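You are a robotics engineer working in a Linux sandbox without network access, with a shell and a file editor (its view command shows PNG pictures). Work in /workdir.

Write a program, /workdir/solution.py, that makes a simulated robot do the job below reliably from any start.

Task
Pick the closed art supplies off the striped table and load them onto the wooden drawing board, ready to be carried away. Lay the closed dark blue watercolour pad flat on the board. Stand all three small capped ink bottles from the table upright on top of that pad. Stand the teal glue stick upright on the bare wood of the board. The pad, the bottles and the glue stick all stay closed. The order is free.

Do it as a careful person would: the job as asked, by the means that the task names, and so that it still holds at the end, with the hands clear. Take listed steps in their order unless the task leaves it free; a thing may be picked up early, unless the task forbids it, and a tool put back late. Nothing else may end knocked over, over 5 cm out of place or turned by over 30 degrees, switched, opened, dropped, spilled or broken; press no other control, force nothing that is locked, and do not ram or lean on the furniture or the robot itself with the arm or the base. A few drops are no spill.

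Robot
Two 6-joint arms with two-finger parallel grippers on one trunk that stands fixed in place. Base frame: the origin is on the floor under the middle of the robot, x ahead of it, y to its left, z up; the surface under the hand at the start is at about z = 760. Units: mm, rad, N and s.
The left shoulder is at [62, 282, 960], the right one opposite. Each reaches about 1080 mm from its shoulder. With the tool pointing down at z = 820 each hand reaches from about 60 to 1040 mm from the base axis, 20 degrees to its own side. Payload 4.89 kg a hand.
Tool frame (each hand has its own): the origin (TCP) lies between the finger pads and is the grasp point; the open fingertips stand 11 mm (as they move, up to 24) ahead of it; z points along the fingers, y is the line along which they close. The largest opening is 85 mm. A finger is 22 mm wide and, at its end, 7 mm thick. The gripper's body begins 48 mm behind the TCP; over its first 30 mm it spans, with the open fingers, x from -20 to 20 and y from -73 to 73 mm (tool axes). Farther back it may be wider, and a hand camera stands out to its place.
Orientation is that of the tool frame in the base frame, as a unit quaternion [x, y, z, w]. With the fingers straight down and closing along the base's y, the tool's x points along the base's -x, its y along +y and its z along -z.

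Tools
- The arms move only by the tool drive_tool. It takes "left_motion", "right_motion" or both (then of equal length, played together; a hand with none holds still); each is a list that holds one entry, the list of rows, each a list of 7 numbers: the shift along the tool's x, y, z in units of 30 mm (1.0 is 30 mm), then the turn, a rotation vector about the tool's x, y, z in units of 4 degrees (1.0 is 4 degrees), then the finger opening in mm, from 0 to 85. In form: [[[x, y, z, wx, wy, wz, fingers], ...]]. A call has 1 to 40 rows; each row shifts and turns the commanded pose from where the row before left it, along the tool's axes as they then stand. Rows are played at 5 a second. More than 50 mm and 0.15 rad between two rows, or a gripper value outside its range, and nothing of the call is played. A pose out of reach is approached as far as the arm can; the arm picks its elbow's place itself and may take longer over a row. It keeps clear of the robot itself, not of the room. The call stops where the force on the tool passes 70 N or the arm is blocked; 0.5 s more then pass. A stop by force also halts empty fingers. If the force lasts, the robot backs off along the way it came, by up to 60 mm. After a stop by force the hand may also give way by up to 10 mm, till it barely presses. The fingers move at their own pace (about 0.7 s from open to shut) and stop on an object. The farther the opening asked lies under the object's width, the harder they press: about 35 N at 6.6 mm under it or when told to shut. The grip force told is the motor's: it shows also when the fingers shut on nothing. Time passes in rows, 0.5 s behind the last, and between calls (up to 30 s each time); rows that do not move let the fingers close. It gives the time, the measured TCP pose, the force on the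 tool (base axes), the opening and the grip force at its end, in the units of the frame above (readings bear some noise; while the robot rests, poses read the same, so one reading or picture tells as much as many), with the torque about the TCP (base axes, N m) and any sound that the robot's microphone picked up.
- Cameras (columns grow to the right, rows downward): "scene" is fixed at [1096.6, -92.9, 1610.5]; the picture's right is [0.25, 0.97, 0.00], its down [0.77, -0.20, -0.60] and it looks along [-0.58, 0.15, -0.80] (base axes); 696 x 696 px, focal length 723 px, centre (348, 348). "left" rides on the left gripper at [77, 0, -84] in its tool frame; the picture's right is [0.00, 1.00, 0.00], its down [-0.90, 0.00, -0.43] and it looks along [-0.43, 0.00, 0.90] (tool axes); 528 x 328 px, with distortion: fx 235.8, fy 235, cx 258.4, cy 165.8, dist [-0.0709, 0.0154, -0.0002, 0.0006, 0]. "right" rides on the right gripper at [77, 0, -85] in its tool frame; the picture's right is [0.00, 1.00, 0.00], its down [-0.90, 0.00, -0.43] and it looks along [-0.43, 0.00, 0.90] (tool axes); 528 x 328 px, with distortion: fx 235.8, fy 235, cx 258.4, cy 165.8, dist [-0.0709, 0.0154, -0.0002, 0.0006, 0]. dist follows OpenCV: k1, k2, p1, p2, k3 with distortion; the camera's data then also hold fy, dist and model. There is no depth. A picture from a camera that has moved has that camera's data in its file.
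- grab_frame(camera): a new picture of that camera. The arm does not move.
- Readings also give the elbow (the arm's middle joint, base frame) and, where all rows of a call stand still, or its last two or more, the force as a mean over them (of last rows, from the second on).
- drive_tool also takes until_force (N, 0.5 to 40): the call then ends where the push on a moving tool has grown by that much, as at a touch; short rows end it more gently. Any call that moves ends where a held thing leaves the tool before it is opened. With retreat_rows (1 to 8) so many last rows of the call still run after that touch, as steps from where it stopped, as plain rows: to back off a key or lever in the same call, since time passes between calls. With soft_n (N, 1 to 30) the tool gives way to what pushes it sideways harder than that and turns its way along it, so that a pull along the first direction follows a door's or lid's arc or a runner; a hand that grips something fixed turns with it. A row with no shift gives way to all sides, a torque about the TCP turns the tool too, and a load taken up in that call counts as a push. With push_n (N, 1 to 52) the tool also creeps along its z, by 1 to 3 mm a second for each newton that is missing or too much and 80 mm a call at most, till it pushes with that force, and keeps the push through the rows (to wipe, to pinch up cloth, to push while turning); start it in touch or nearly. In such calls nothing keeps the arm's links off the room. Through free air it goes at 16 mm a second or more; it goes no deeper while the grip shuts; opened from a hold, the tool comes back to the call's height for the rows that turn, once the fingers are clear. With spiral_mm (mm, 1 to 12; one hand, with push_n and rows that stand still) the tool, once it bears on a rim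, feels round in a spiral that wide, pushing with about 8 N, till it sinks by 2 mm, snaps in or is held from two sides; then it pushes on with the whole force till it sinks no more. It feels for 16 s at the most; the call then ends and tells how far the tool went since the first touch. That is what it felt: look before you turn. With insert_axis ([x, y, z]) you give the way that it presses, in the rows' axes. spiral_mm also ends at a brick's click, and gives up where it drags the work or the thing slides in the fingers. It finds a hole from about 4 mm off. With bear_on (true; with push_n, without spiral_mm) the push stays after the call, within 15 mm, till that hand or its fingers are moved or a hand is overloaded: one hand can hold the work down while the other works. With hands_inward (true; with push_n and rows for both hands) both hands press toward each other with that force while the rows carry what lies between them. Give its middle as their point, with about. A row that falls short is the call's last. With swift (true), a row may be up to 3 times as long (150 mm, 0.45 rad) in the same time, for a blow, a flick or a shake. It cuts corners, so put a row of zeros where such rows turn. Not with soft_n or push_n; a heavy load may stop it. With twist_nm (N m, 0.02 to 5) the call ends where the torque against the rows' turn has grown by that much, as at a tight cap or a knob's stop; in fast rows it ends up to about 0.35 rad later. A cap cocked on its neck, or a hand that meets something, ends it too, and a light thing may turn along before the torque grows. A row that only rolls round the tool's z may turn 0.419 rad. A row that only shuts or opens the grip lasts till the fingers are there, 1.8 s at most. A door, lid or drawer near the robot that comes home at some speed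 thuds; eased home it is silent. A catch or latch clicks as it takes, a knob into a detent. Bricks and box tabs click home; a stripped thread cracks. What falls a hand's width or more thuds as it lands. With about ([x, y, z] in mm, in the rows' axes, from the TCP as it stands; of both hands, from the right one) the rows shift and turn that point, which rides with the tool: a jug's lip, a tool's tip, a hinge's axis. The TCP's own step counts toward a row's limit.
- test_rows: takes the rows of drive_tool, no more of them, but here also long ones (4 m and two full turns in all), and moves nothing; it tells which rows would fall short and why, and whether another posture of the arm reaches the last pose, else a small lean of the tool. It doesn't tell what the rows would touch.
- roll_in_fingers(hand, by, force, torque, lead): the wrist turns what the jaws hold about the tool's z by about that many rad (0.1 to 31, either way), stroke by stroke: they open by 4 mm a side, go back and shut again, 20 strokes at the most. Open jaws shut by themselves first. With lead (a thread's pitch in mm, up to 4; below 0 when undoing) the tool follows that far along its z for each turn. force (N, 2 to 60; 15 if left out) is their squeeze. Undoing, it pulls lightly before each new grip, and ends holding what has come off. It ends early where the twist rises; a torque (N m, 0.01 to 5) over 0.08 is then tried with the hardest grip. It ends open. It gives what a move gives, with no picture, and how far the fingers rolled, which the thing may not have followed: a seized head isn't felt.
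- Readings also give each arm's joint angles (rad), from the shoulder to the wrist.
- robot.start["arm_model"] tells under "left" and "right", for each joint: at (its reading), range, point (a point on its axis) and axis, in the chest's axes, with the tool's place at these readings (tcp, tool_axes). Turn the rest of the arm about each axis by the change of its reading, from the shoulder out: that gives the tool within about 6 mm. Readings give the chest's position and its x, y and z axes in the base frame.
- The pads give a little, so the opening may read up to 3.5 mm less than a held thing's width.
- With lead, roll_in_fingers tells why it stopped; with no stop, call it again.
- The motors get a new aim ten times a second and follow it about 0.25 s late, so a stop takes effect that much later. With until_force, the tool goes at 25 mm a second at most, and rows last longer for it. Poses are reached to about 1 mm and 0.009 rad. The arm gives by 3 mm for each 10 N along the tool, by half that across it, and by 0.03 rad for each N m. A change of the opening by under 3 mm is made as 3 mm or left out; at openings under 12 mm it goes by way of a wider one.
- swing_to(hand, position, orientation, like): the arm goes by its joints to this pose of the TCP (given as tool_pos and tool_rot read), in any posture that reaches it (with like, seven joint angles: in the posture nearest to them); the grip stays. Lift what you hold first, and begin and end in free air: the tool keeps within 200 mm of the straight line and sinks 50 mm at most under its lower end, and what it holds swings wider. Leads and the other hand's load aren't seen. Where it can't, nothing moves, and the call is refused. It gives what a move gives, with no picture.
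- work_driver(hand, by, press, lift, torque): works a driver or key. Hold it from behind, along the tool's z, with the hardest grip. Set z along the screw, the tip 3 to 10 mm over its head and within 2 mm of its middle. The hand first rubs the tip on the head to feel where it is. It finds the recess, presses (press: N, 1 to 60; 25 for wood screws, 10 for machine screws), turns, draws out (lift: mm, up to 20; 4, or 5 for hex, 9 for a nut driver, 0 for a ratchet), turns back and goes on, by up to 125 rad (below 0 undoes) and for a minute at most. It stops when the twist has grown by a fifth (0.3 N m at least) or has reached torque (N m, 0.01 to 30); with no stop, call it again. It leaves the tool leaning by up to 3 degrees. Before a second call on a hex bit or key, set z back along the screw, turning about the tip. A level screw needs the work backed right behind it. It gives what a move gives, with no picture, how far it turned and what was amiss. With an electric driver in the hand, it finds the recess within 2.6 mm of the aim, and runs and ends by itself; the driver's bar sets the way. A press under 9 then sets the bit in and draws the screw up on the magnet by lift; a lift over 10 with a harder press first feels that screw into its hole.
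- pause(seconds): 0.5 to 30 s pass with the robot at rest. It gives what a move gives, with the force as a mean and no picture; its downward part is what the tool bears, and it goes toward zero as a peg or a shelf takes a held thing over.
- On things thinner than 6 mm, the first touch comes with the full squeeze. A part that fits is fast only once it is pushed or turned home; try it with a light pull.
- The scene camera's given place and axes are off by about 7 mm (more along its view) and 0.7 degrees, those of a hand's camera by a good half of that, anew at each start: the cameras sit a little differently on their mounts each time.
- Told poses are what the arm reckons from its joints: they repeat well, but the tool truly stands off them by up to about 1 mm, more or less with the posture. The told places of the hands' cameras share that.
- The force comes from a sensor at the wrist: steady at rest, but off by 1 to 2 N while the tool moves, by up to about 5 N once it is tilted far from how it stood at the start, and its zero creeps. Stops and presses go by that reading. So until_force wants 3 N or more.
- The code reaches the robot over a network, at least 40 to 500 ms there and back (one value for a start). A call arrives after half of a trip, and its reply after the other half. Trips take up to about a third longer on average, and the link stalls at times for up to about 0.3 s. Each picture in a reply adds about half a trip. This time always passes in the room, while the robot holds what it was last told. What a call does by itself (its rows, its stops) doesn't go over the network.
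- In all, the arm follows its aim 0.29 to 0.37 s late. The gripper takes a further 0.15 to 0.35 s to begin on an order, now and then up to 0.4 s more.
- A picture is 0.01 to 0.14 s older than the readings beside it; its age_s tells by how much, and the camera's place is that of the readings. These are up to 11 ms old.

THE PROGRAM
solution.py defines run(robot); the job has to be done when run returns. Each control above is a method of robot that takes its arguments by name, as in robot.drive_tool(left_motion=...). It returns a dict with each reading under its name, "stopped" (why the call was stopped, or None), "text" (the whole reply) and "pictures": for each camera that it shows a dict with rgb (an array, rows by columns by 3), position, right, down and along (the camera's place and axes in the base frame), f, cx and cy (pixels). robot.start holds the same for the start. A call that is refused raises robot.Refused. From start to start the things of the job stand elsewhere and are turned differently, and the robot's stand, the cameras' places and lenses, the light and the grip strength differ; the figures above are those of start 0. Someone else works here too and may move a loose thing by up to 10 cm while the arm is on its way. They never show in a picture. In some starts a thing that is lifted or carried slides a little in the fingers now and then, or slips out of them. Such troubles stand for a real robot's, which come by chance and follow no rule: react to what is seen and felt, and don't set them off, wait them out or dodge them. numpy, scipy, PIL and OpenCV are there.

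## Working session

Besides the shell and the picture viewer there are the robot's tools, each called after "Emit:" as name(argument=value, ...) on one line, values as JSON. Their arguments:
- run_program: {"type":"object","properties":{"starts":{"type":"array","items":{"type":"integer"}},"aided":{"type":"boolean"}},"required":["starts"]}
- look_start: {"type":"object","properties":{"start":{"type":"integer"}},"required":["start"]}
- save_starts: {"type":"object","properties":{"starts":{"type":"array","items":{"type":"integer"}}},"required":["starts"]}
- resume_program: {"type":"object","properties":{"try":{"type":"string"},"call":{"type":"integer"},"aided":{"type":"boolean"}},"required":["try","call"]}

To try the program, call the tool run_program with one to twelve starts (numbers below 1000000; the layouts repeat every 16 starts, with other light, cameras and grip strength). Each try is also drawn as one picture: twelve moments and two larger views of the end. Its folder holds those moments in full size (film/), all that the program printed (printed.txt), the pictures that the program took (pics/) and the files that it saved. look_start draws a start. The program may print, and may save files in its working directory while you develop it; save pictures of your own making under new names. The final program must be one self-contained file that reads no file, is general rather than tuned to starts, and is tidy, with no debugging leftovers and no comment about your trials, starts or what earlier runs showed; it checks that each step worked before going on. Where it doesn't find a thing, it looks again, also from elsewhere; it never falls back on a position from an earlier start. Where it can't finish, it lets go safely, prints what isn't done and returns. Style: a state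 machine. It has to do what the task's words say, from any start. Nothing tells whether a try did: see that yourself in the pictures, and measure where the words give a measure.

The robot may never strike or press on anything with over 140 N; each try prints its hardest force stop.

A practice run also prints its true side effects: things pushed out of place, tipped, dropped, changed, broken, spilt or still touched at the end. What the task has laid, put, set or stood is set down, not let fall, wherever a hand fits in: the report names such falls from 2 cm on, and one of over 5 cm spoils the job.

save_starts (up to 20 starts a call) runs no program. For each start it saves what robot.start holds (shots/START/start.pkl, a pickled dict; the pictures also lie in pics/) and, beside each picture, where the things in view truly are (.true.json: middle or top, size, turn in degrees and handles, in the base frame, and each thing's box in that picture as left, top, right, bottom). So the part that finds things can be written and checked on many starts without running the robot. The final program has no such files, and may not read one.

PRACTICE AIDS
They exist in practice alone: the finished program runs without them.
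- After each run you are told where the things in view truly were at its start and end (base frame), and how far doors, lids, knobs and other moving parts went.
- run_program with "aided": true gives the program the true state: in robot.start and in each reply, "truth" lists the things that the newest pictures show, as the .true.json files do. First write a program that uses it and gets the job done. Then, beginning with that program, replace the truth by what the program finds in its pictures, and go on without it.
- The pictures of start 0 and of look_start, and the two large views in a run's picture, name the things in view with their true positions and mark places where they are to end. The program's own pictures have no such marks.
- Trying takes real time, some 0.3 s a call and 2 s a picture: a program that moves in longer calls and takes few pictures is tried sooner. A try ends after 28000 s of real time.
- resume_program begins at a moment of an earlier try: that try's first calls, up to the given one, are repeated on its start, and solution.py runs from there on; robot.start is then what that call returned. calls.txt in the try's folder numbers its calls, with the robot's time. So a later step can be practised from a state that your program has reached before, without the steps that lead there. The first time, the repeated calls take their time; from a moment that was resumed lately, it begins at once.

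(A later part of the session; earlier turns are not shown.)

View /workdir/pics/sum0.png

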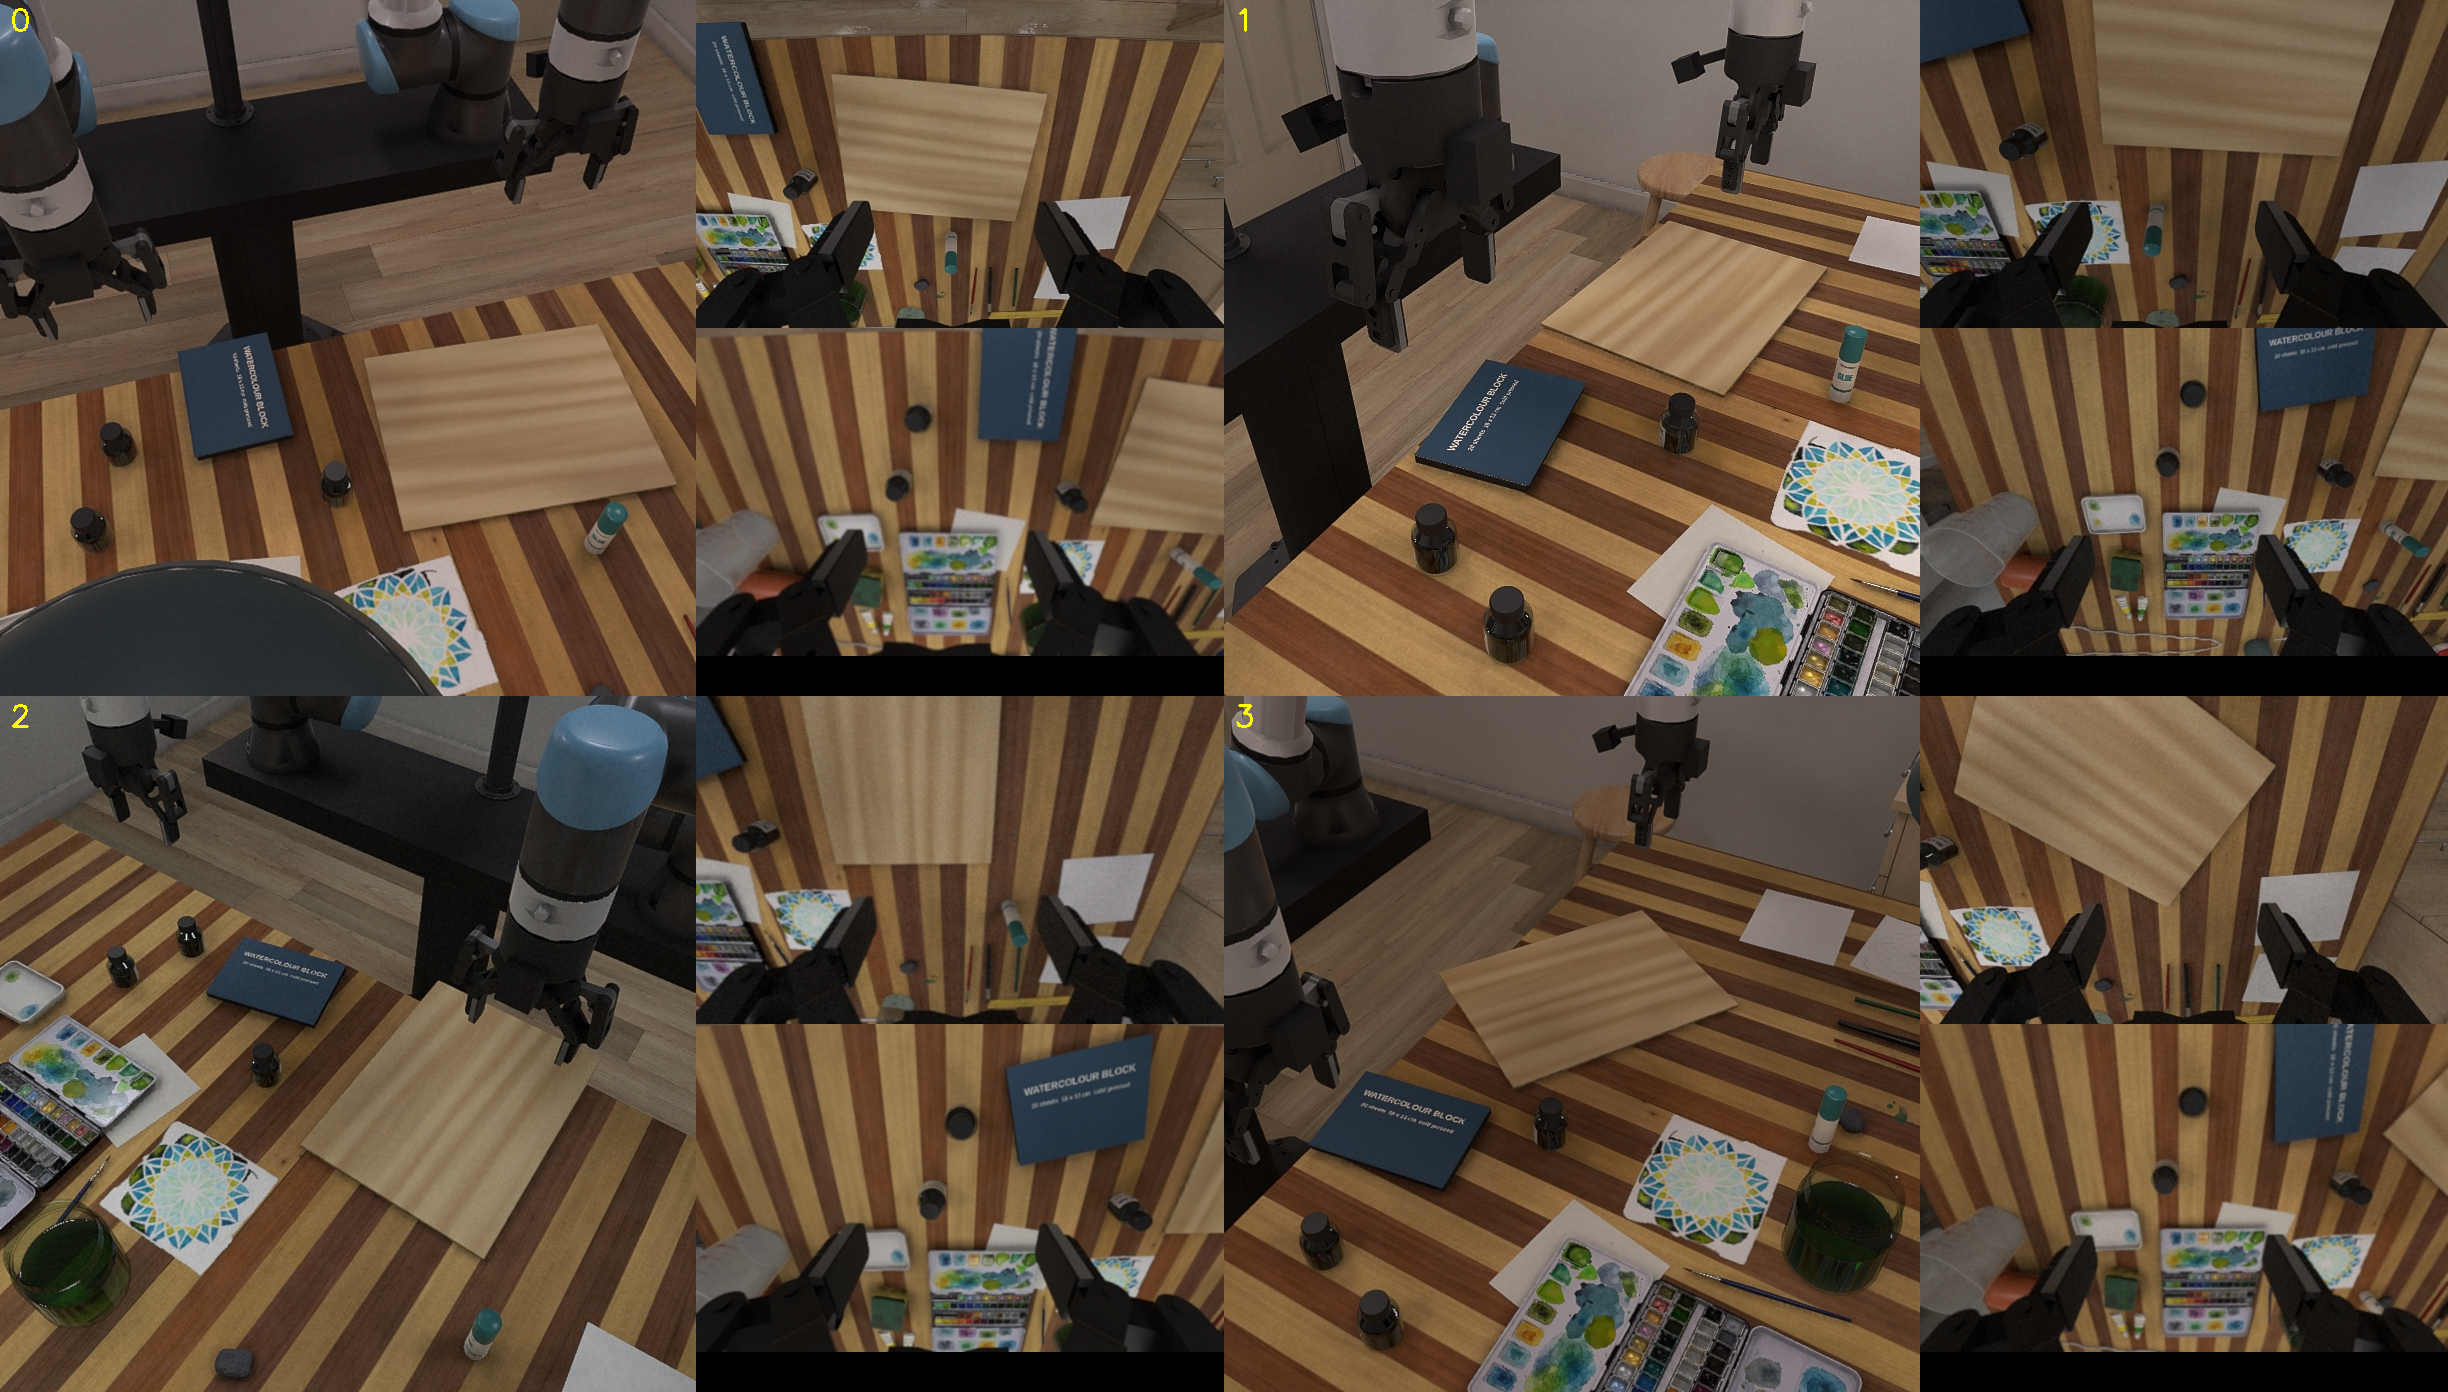

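View /workdir/pics/sum1.png

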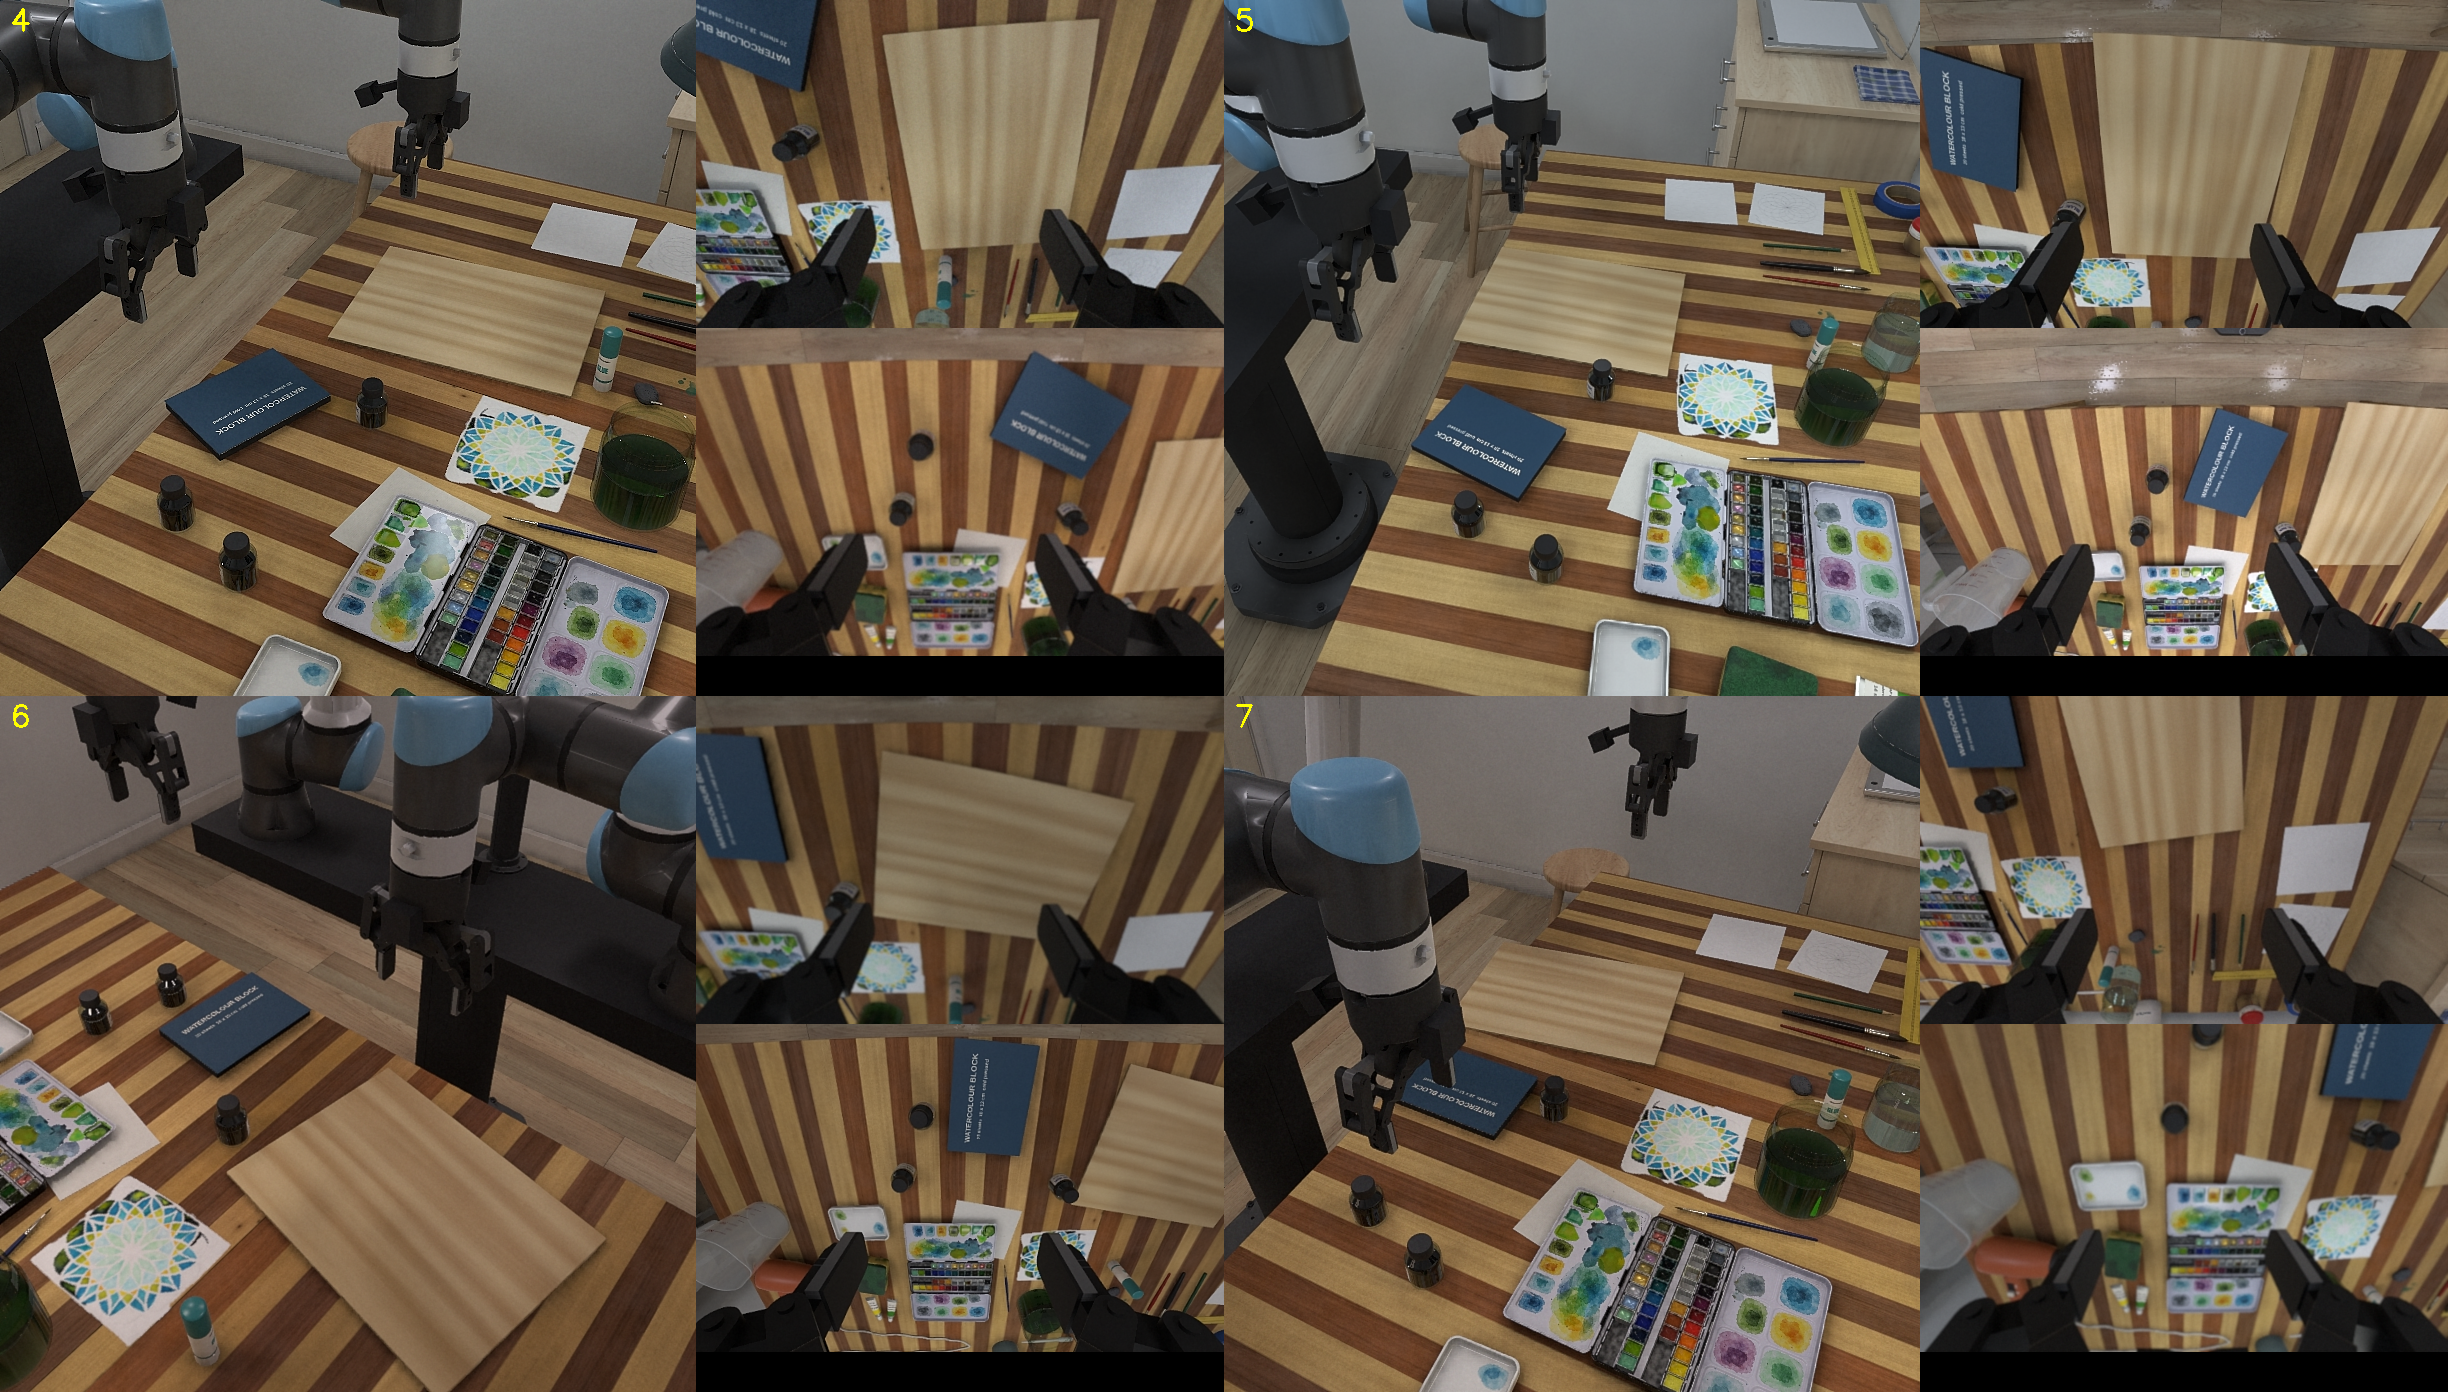

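View /workdir/pics/sum2.png

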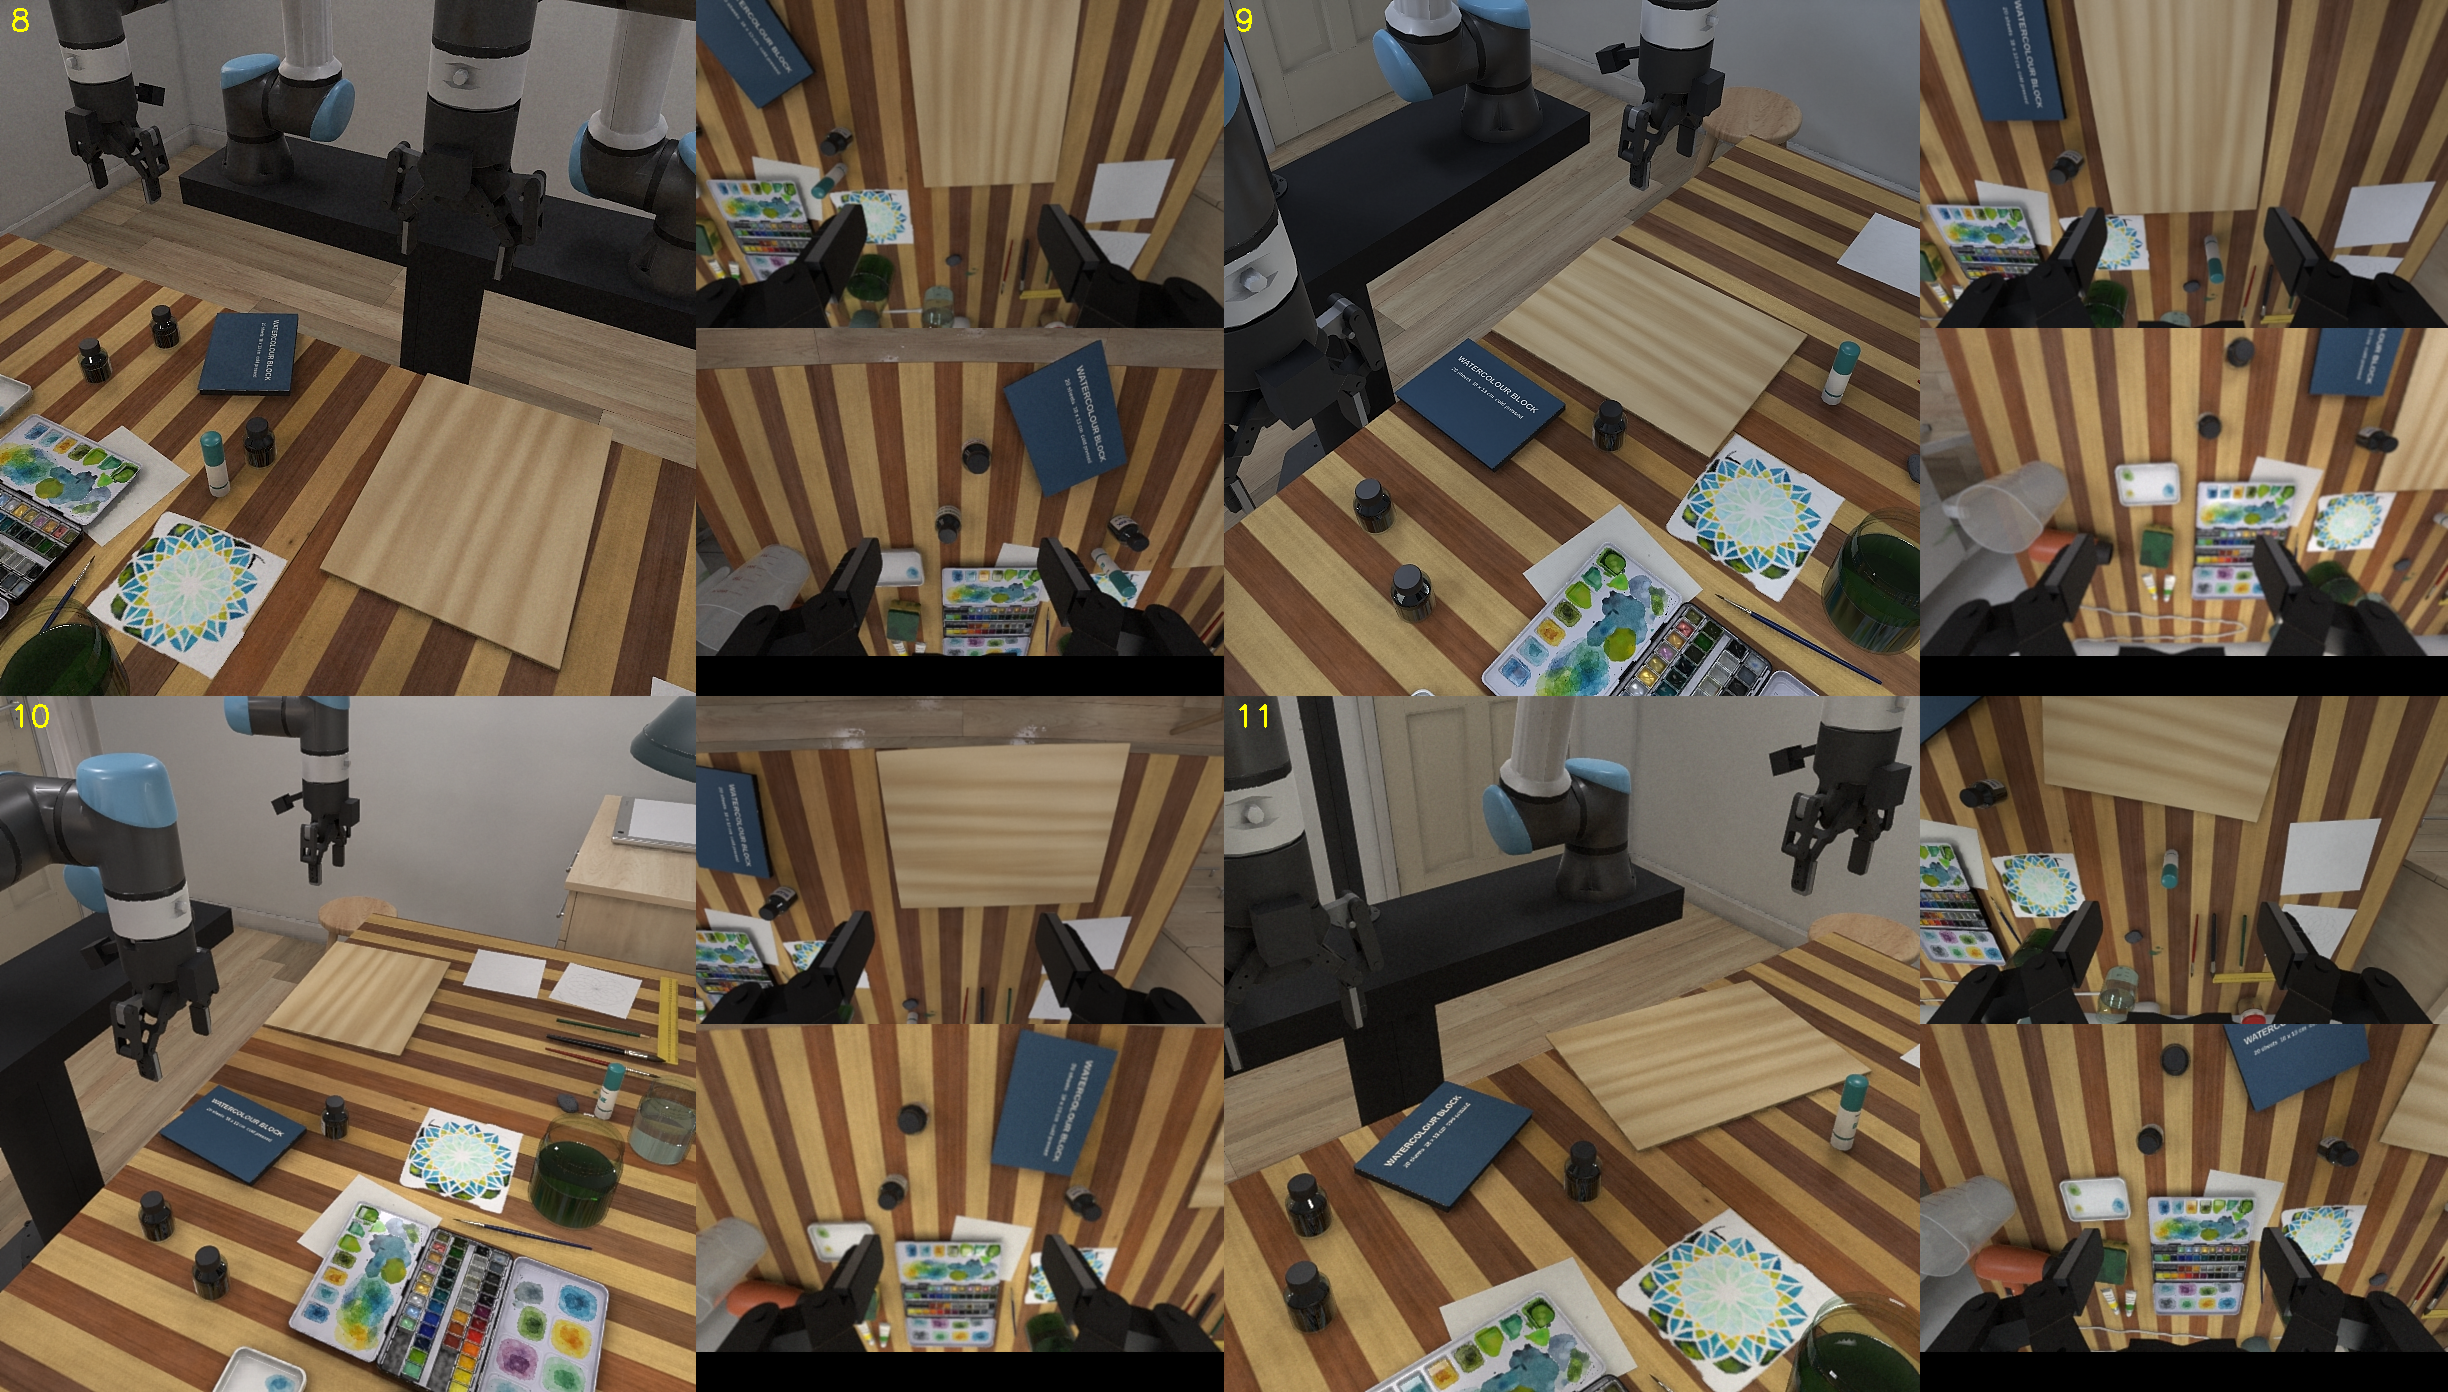

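View /workdir/pics/sum3.png

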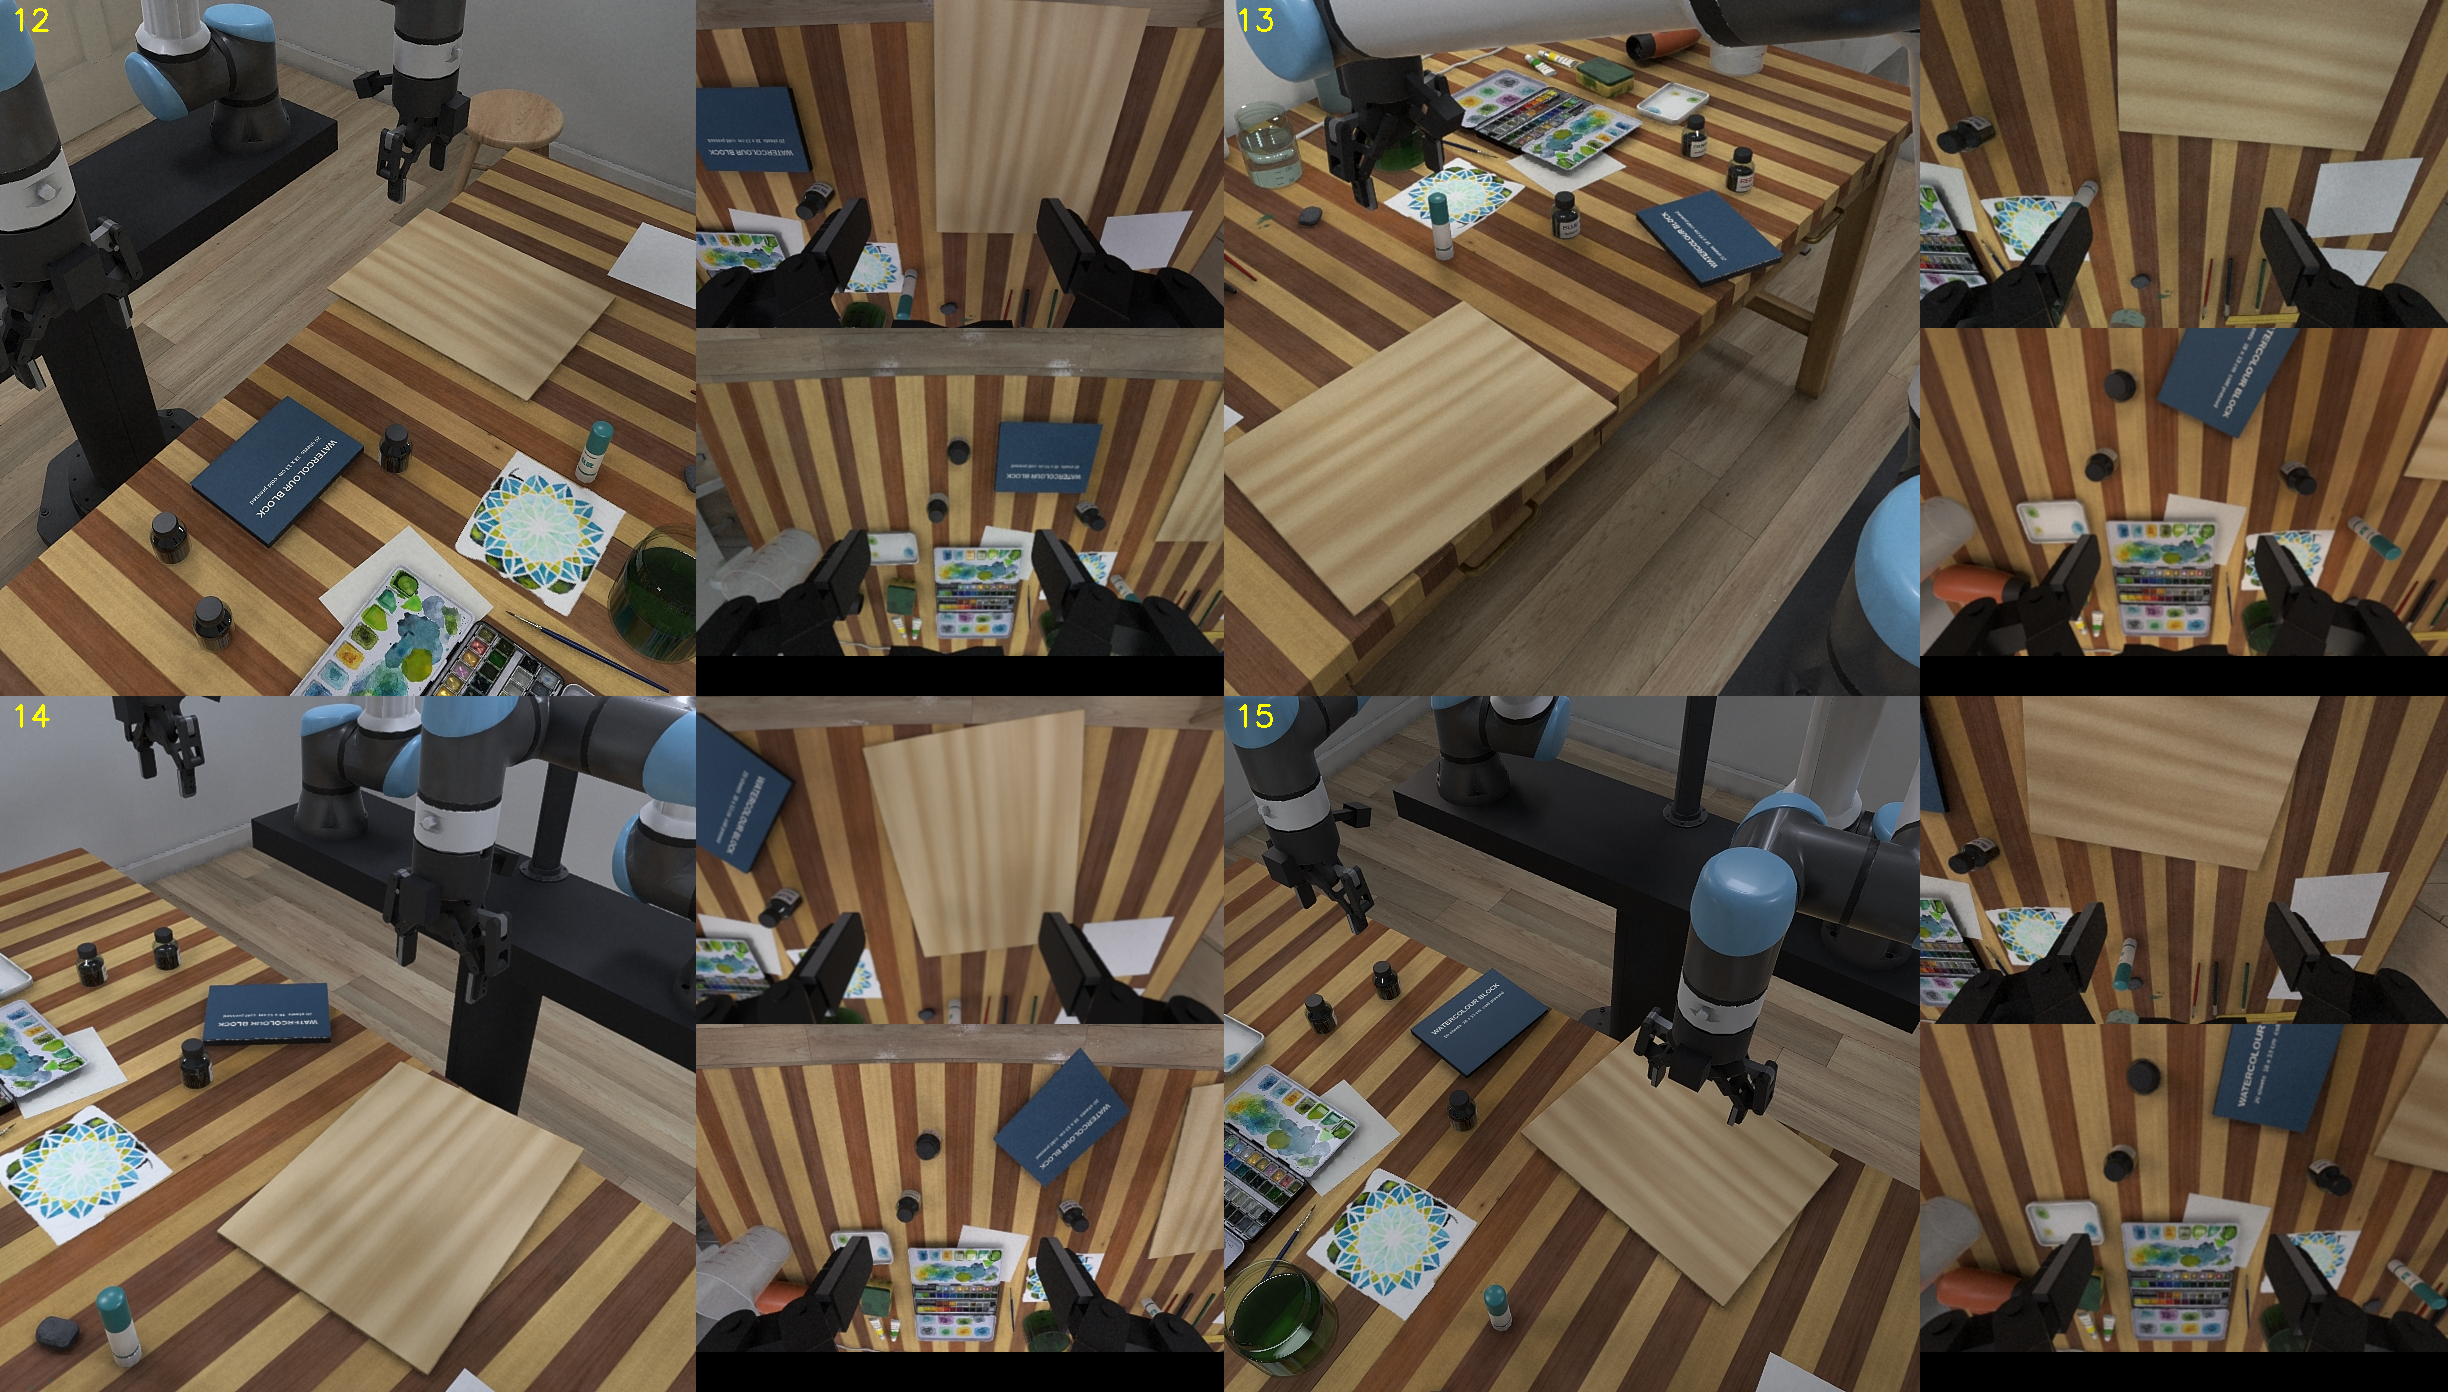

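```bash
mkdir -p /workdir/dev && cd /workdir/dev && cat > lib0.py <<'E'
import numpy as np, cv2, pickle, time
from scipy.spatial.transform import Rotation as Rot
np.set_printoptions(precision=1, suppress=True, linewidth=160)
Z=np.array([0,0,1.])
def down(yaw, lean=0.0):
    """tool x (camera side) points along yaw; lean>0 tips the top of the hand toward the camera side"""
    x=np.array([np.cos(yaw),np.sin(yaw),0]); z=-Z; y=np.cross(z,x)
    return np.column_stack([x,y,z])@Rot.from_rotvec([0,-lean,0]).as_matrix()
class B:
    def __init__(s,robot):
        s.r=robot; s.last=robot.start; s.grip={'left':85,'right':85}; s.shots=[]
    def pose(s,h):
        return np.array(s.last[h+'_tool_pos'],float),Rot.from_quat(s.last[h+'_tool_rot']).as_matrix()
    def rows(s,h,p1,R1,n,g=None,start=None):
        p0,R0=start or s.pose(h)
        w=Rot.from_matrix(R0.T@R1).as_rotvec()/n
        out=[];R=R0
        for i in range(n):
            d=R.T@(np.array(p1)-p0)/n
            out.append([*map(float,d/30),*map(float,np.degrees(w)/4),float(s.grip[h] if g is None else g)])
            R=R@Rot.from_rotvec(w).as_matrix()
        return out
    def go(s,targets,step=40,g=None,**kw):
        n=1
        for h,(p,R) in targets.items():
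            p0,R0=s.pose(h)
            n=max(n,int(np.ceil(np.linalg.norm(np.array(p)-p0)/step)),int(np.ceil(Rot.from_matrix(R0.T@R).magnitude()/0.14)))
        args={h+'_motion':[s.rows(h,p,R,n,g)] for h,(p,R) in targets.items()}
        if g is not None:
            for h in targets: s.grip[h]=g
        s.last=s.r.drive_tool(**args,**kw)
        s.show(targets)
        return s.last
    def show(s,targets):
        r=s.last
        print('t',r['time'],'stopped',r['stopped'],list(r.get('pictures',{})))
        for h in targets:
            p,R=s.pose(h)
            e=''
            if isinstance(targets,dict): e=f"err {p-np.array(targets[h][0])} {np.degrees(Rot.from_matrix(R.T@targets[h][1]).magnitude()):.1f}"
            print('   ',h,p,e,'F',r[h+'_force'],'w',r[h+'_grip_width'],r[h+'_grip_force'],np.round(r[h+'_joint angles'],2).tolist())
    def snap(s,c):
        r=s.r.grab_frame(camera=c); s.shots.append(r); return r
    def thing(s,name,r=None):
        for t in (r or s.r.start)['truth']:
            if t['name']==name: return t
E
cat > e1.py <<'E'
def run(robot):
    b=B(robot)
    print(type(robot.start['truth']), str(robot.start['truth'])[:300])
    pad=b.thing('small watercolour block'); brd=b.thing('drawing board')
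    c=np.array(pad['centre'],float); c[2]=0
    yaw=np.radians(pad['yaw'])
    opts=[(yaw+k*np.pi/2,90 if k%2==0 else 65) for k in range(4)]
    a,half=max(opts,key=lambda o:np.sin(o[0]))
    u=np.array([np.cos(a),np.sin(a),0]); lean=np.radians(12)
    RL=down(a,lean); RR=down(a+np.pi,lean)
    def both(c,d,z): return {'left':(c+u*d+Z*z,RL),'right':(c-u*d+Z*z,RR)}
    r=b.go(both(c,half+60,950)); print(r['text'])
    b.go(both(c,half+28,850))
    b.snap('left');b.snap('right');b.snap('scene')
    b.go(both(c,half+28,785),step=15)
    b.go({'left':(c+u*(half+28)+Z*760,RL)},step=3,until_force=4)
    zl=b.pose('left')[0][2]
    b.go({'left':(c+u*(half+28)+Z*(zl+3),RL)},step=3)
    b.go({'right':(c-u*(half+28)+Z*760,RR)},step=3,until_force=4)
    zr=b.pose('right')[0][2]
    b.go({'right':(c-u*(half+28)+Z*(zr+3),RR)},step=3)
    z=max(zl,zr)+2
    b.go(both(c,half+16,z),step=3)
    r=b.go(both(c,half+5,z),step=2,until_force=8); print(r['text'])
    b.snap('left');b.snap('right');b.snap('scene')
    T={h:b.pose(h) for h in('left','right')}
    r=b.go({h:(p+Z*40,R) for h,(p,R) in T.items()},step=8,hands_inward=True,push_n=15); print(r['text'])
    r=b.snap('scene'); print(b.thing('small watercolour block',r))
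    b.snap('left');b.snap('right')
E
cat lib0.py e1.py > ../solution.py
```

```text
(no output)
```

Emit:
run_program(starts=[0], aided=true)

```text
start 0: the program ran to its end; ended at 25 s after 19 calls; force stops 0; side effects: none; picture: runs/002_start0/film.png
truly, at the start (base frame, mm): small watercolour block middle [515.0, -100.0, 765.0], turned 0.0 degrees; drawing board middle [655.0, 258.0, 763.0], turned 85.0 degrees; red ink bottle middle [570.0, -260.0, 791.0], turned -90.0 degrees; green ink bottle middle [680.0, -300.0, 791.0], turned -90.0 degrees; blue ink bottle middle [700.0, 0.0, 791.0], turned -90.0 degrees; glue stick middle [849.0, 287.0, 808.0], turned 36.0 degrees; lid middle [570.0, -260.0, 818.0], turned -90.0 degrees; lid middle [680.0, -300.0, 818.0], turned -90.0 degrees; small watercolour block cover middle [515.0, -102.0, 772.0], turned to -0.0 degrees (shut 0.0, open 180.0); lid middle [700.0, 0.0, 818.0], turned -90.0 degrees; mixing flap middle [840.0, -215.0, 772.0], turned to 180.0 degrees (shut 0.0, open 180.0); paper towel middle [820.0, -145.0, 760.0], its own corners [[767.0, -64.0, 761.0], [740.0, -201.0, 760.0], [873.0, -227.0, 760.0], [899.0, -89.0, 761.0]], 0% lying open; mixing dish middle [795.0, -410.0, 767.0], turned -87.0 degrees; bright gold pan middle [911.0, -205.0, 767.0], turned -90.0 degrees; silver pan middle [910.0, -221.0, 767.0], turned -90.0 degrees; pale gold pan middle [911.0, -189.0, 767.0], turned -90.0 degrees
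truly, at the end (base frame, mm): small watercolour block middle [595.0, -144.0, 765.0], turned -1.0 degrees; drawing board middle [655.0, 258.0, 763.0], turned 85.0 degrees; red ink bottle middle [570.0, -260.0, 791.0], turned -90.0 degrees; green ink bottle middle [680.0, -300.0, 791.0], turned -90.0 degrees; blue ink bottle middle [700.0, 0.0, 791.0], turned -90.0 degrees; glue stick middle [849.0, 287.0, 808.0], turned 36.0 degrees; small watercolour block cover middle [595.0, -146.0, 772.0], turned to -0.0 degrees (shut 0.0, open 180.0); lid middle [570.0, -260.0, 818.0], turned -90.0 degrees; lid middle [700.0, 0.0, 818.0], turned -90.0 degrees; lid middle [680.0, -300.0, 818.0], turned -90.0 degrees; paper towel middle [820.0, -145.0, 760.0], its own corners [[767.0, -64.0, 761.0], [740.0, -201.0, 760.0], [873.0, -227.0, 760.0], [899.0, -89.0, 761.0]], 0% lying open; mixing flap middle [840.0, -215.0, 772.0], turned to 180.0 degrees (shut 0.0, open 180.0); mixing dish middle [795.0, -410.0, 767.0], turned -87.0 degrees; flower painting middle [893.0, 30.0, 761.0], its own corners [[814.0, 112.0, 762.0], [825.0, -57.0, 763.0], [970.0, -50.0, 762.0], [964.0, 115.0, 762.0]], 0% lying open
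truly, parts that move: small watercolour block cover turns from 0 (shut) to 180 (open) degrees: -0 at the start, -0 to -0 on the way, -0 at the end; mixing flap turns from 0 (shut) to 180 (open) degrees: 180 at the start, 180 to 180 on the way, 180 at the end
 right [ 514.7 -180.6  787.1] err [-0.3  0.4  0.3] 0.1 F [0.0, -0.8, -0.3] w 85.1 0.0 [0.12, 0.39, 0.0, 2.18, 2.6, 1.36, -1.45]
t 19.4 stopped None []
    left [515.3 -30.4 786.7] err [ 0.3 -0.4 -0.1] 0.3 F [-0.1, -0.4, 1.1] w 85.1 0.0 [0.5, 0.6, 0.0, 1.84, 2.53, 1.39, -1.06]
    right [ 515.6 -170.3  787. ] err [ 0.6 -0.3  0.2] 0.5 F [-0.3, -0.7, -0.1] w 85.1 0.0 [0.14, 0.4, 0.0, 2.16, 2.59, 1.37, -1.43]
time: 19.4
left_tool_pos: [515.3, -30.4, 786.7]
left_tool_rot: [0.704, 0.703, -0.072, 0.072]
left_force: [-0.1, -0.4, 1.1]
left_moment: [0.07, 0.03, -0.01]
left_grip_width: 85.1
left_grip_force: 0.0
left_joint angles: [0.501, 0.595, 0.0, 1.841, 2.534, 1.393, -1.061]
left_elbow: [265.1, 300.1, 1312.0]
right_tool_pos: [515.6, -170.3, 787.0]
right_tool_rot: [-0.703, 0.704, 0.073, 0.07]
right_force: [-0.3, -0.7, -0.1]
right_moment: [0.12, -0.05, 0.01]
right_grip_width: 85.1
right_grip_force: 0.0
right_joint angles: [0.143, 0.405, 0.0, 2.162, 2.592, 1.37, -1.426]
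right_elbow: [225.0, -389.2, 1351.0]
left joints allow a turn about the tool's z of: [1.92, -4.014]
right joints allow a turn about the tool's z of: [4.363, -1.571]
chest position: [0.0, 0.2, 960.1]
chest axes: [[1.0, 0.0, 0.0], [0.0, 1.0, 0.0], [0.0, 0.0, 1.0]]
t 22.9 stopped None []
    left [515.  -48.1 826. ] err [ -0.3 -17.7  -0.7] 0.1 F [0.4, -0.4, 0.1] w 85.1 0.1 [0.53, 0.55, 0.0, 1.78, 2.44, 1.4, -1.03]
    right [ 515.6 -152.3  826.7] err [ 0.  18.  -0.3] 0.0 F [-0.2, -0.6, -0.7] w 85.1 0.2 [0.18, 0.33, 0.0, 2.12, 2.48, 1.37, -1.39]
time: 22.9
left_tool_pos: [515.0, -48.1, 826.0]
left_tool_rot: [0.703, 0.703, -0.072, 0.073]
left_force: [0.4, -0.4, 0.1]
left_moment: [0.04, 0.07, -0.02]
left_grip_width: 85.1
left_grip_force: 0.1
left_joint angles: [0.527, 0.546, 0.0, 1.785, 2.436, 1.396, -1.035]
left_elbow: [246.9, 303.3, 1323.0]
right_tool_pos: [515.6, -152.3, 826.7]
right_tool_rot: [-0.703, 0.704, 0.073, 0.07]
right_force: [-0.2, -0.6, -0.7]
right_moment: [0.1, -0.03, 0.0]
right_grip_width: 85.1
right_grip_force: 0.2
right_joint angles: [0.18, 0.33, 0.0, 2.119, 2.482, 1.372, -1.388]
right_elbow: [194.1, -387.9, 1362.1]
left joints allow a turn about the tool's z of: [1.92, -4.014]
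right joints allow a turn about the tool's z of: [4.363, -1.571]
chest position: [0.0, 0.2, 960.1]
chest axes: [[1.0, 0.0, 0.0], [0.0, 1.0, 0.0], [0.0, 0.0, 1.0]]
{'name': 'small watercolour block', 'centre': [595.0, -144.0, 765.0], 'size': [180.0, 130.0, 11.0], 'yaw': -1.0, 'tilt': 0, 'foot_top_z': [760.0, 771.0]}
```

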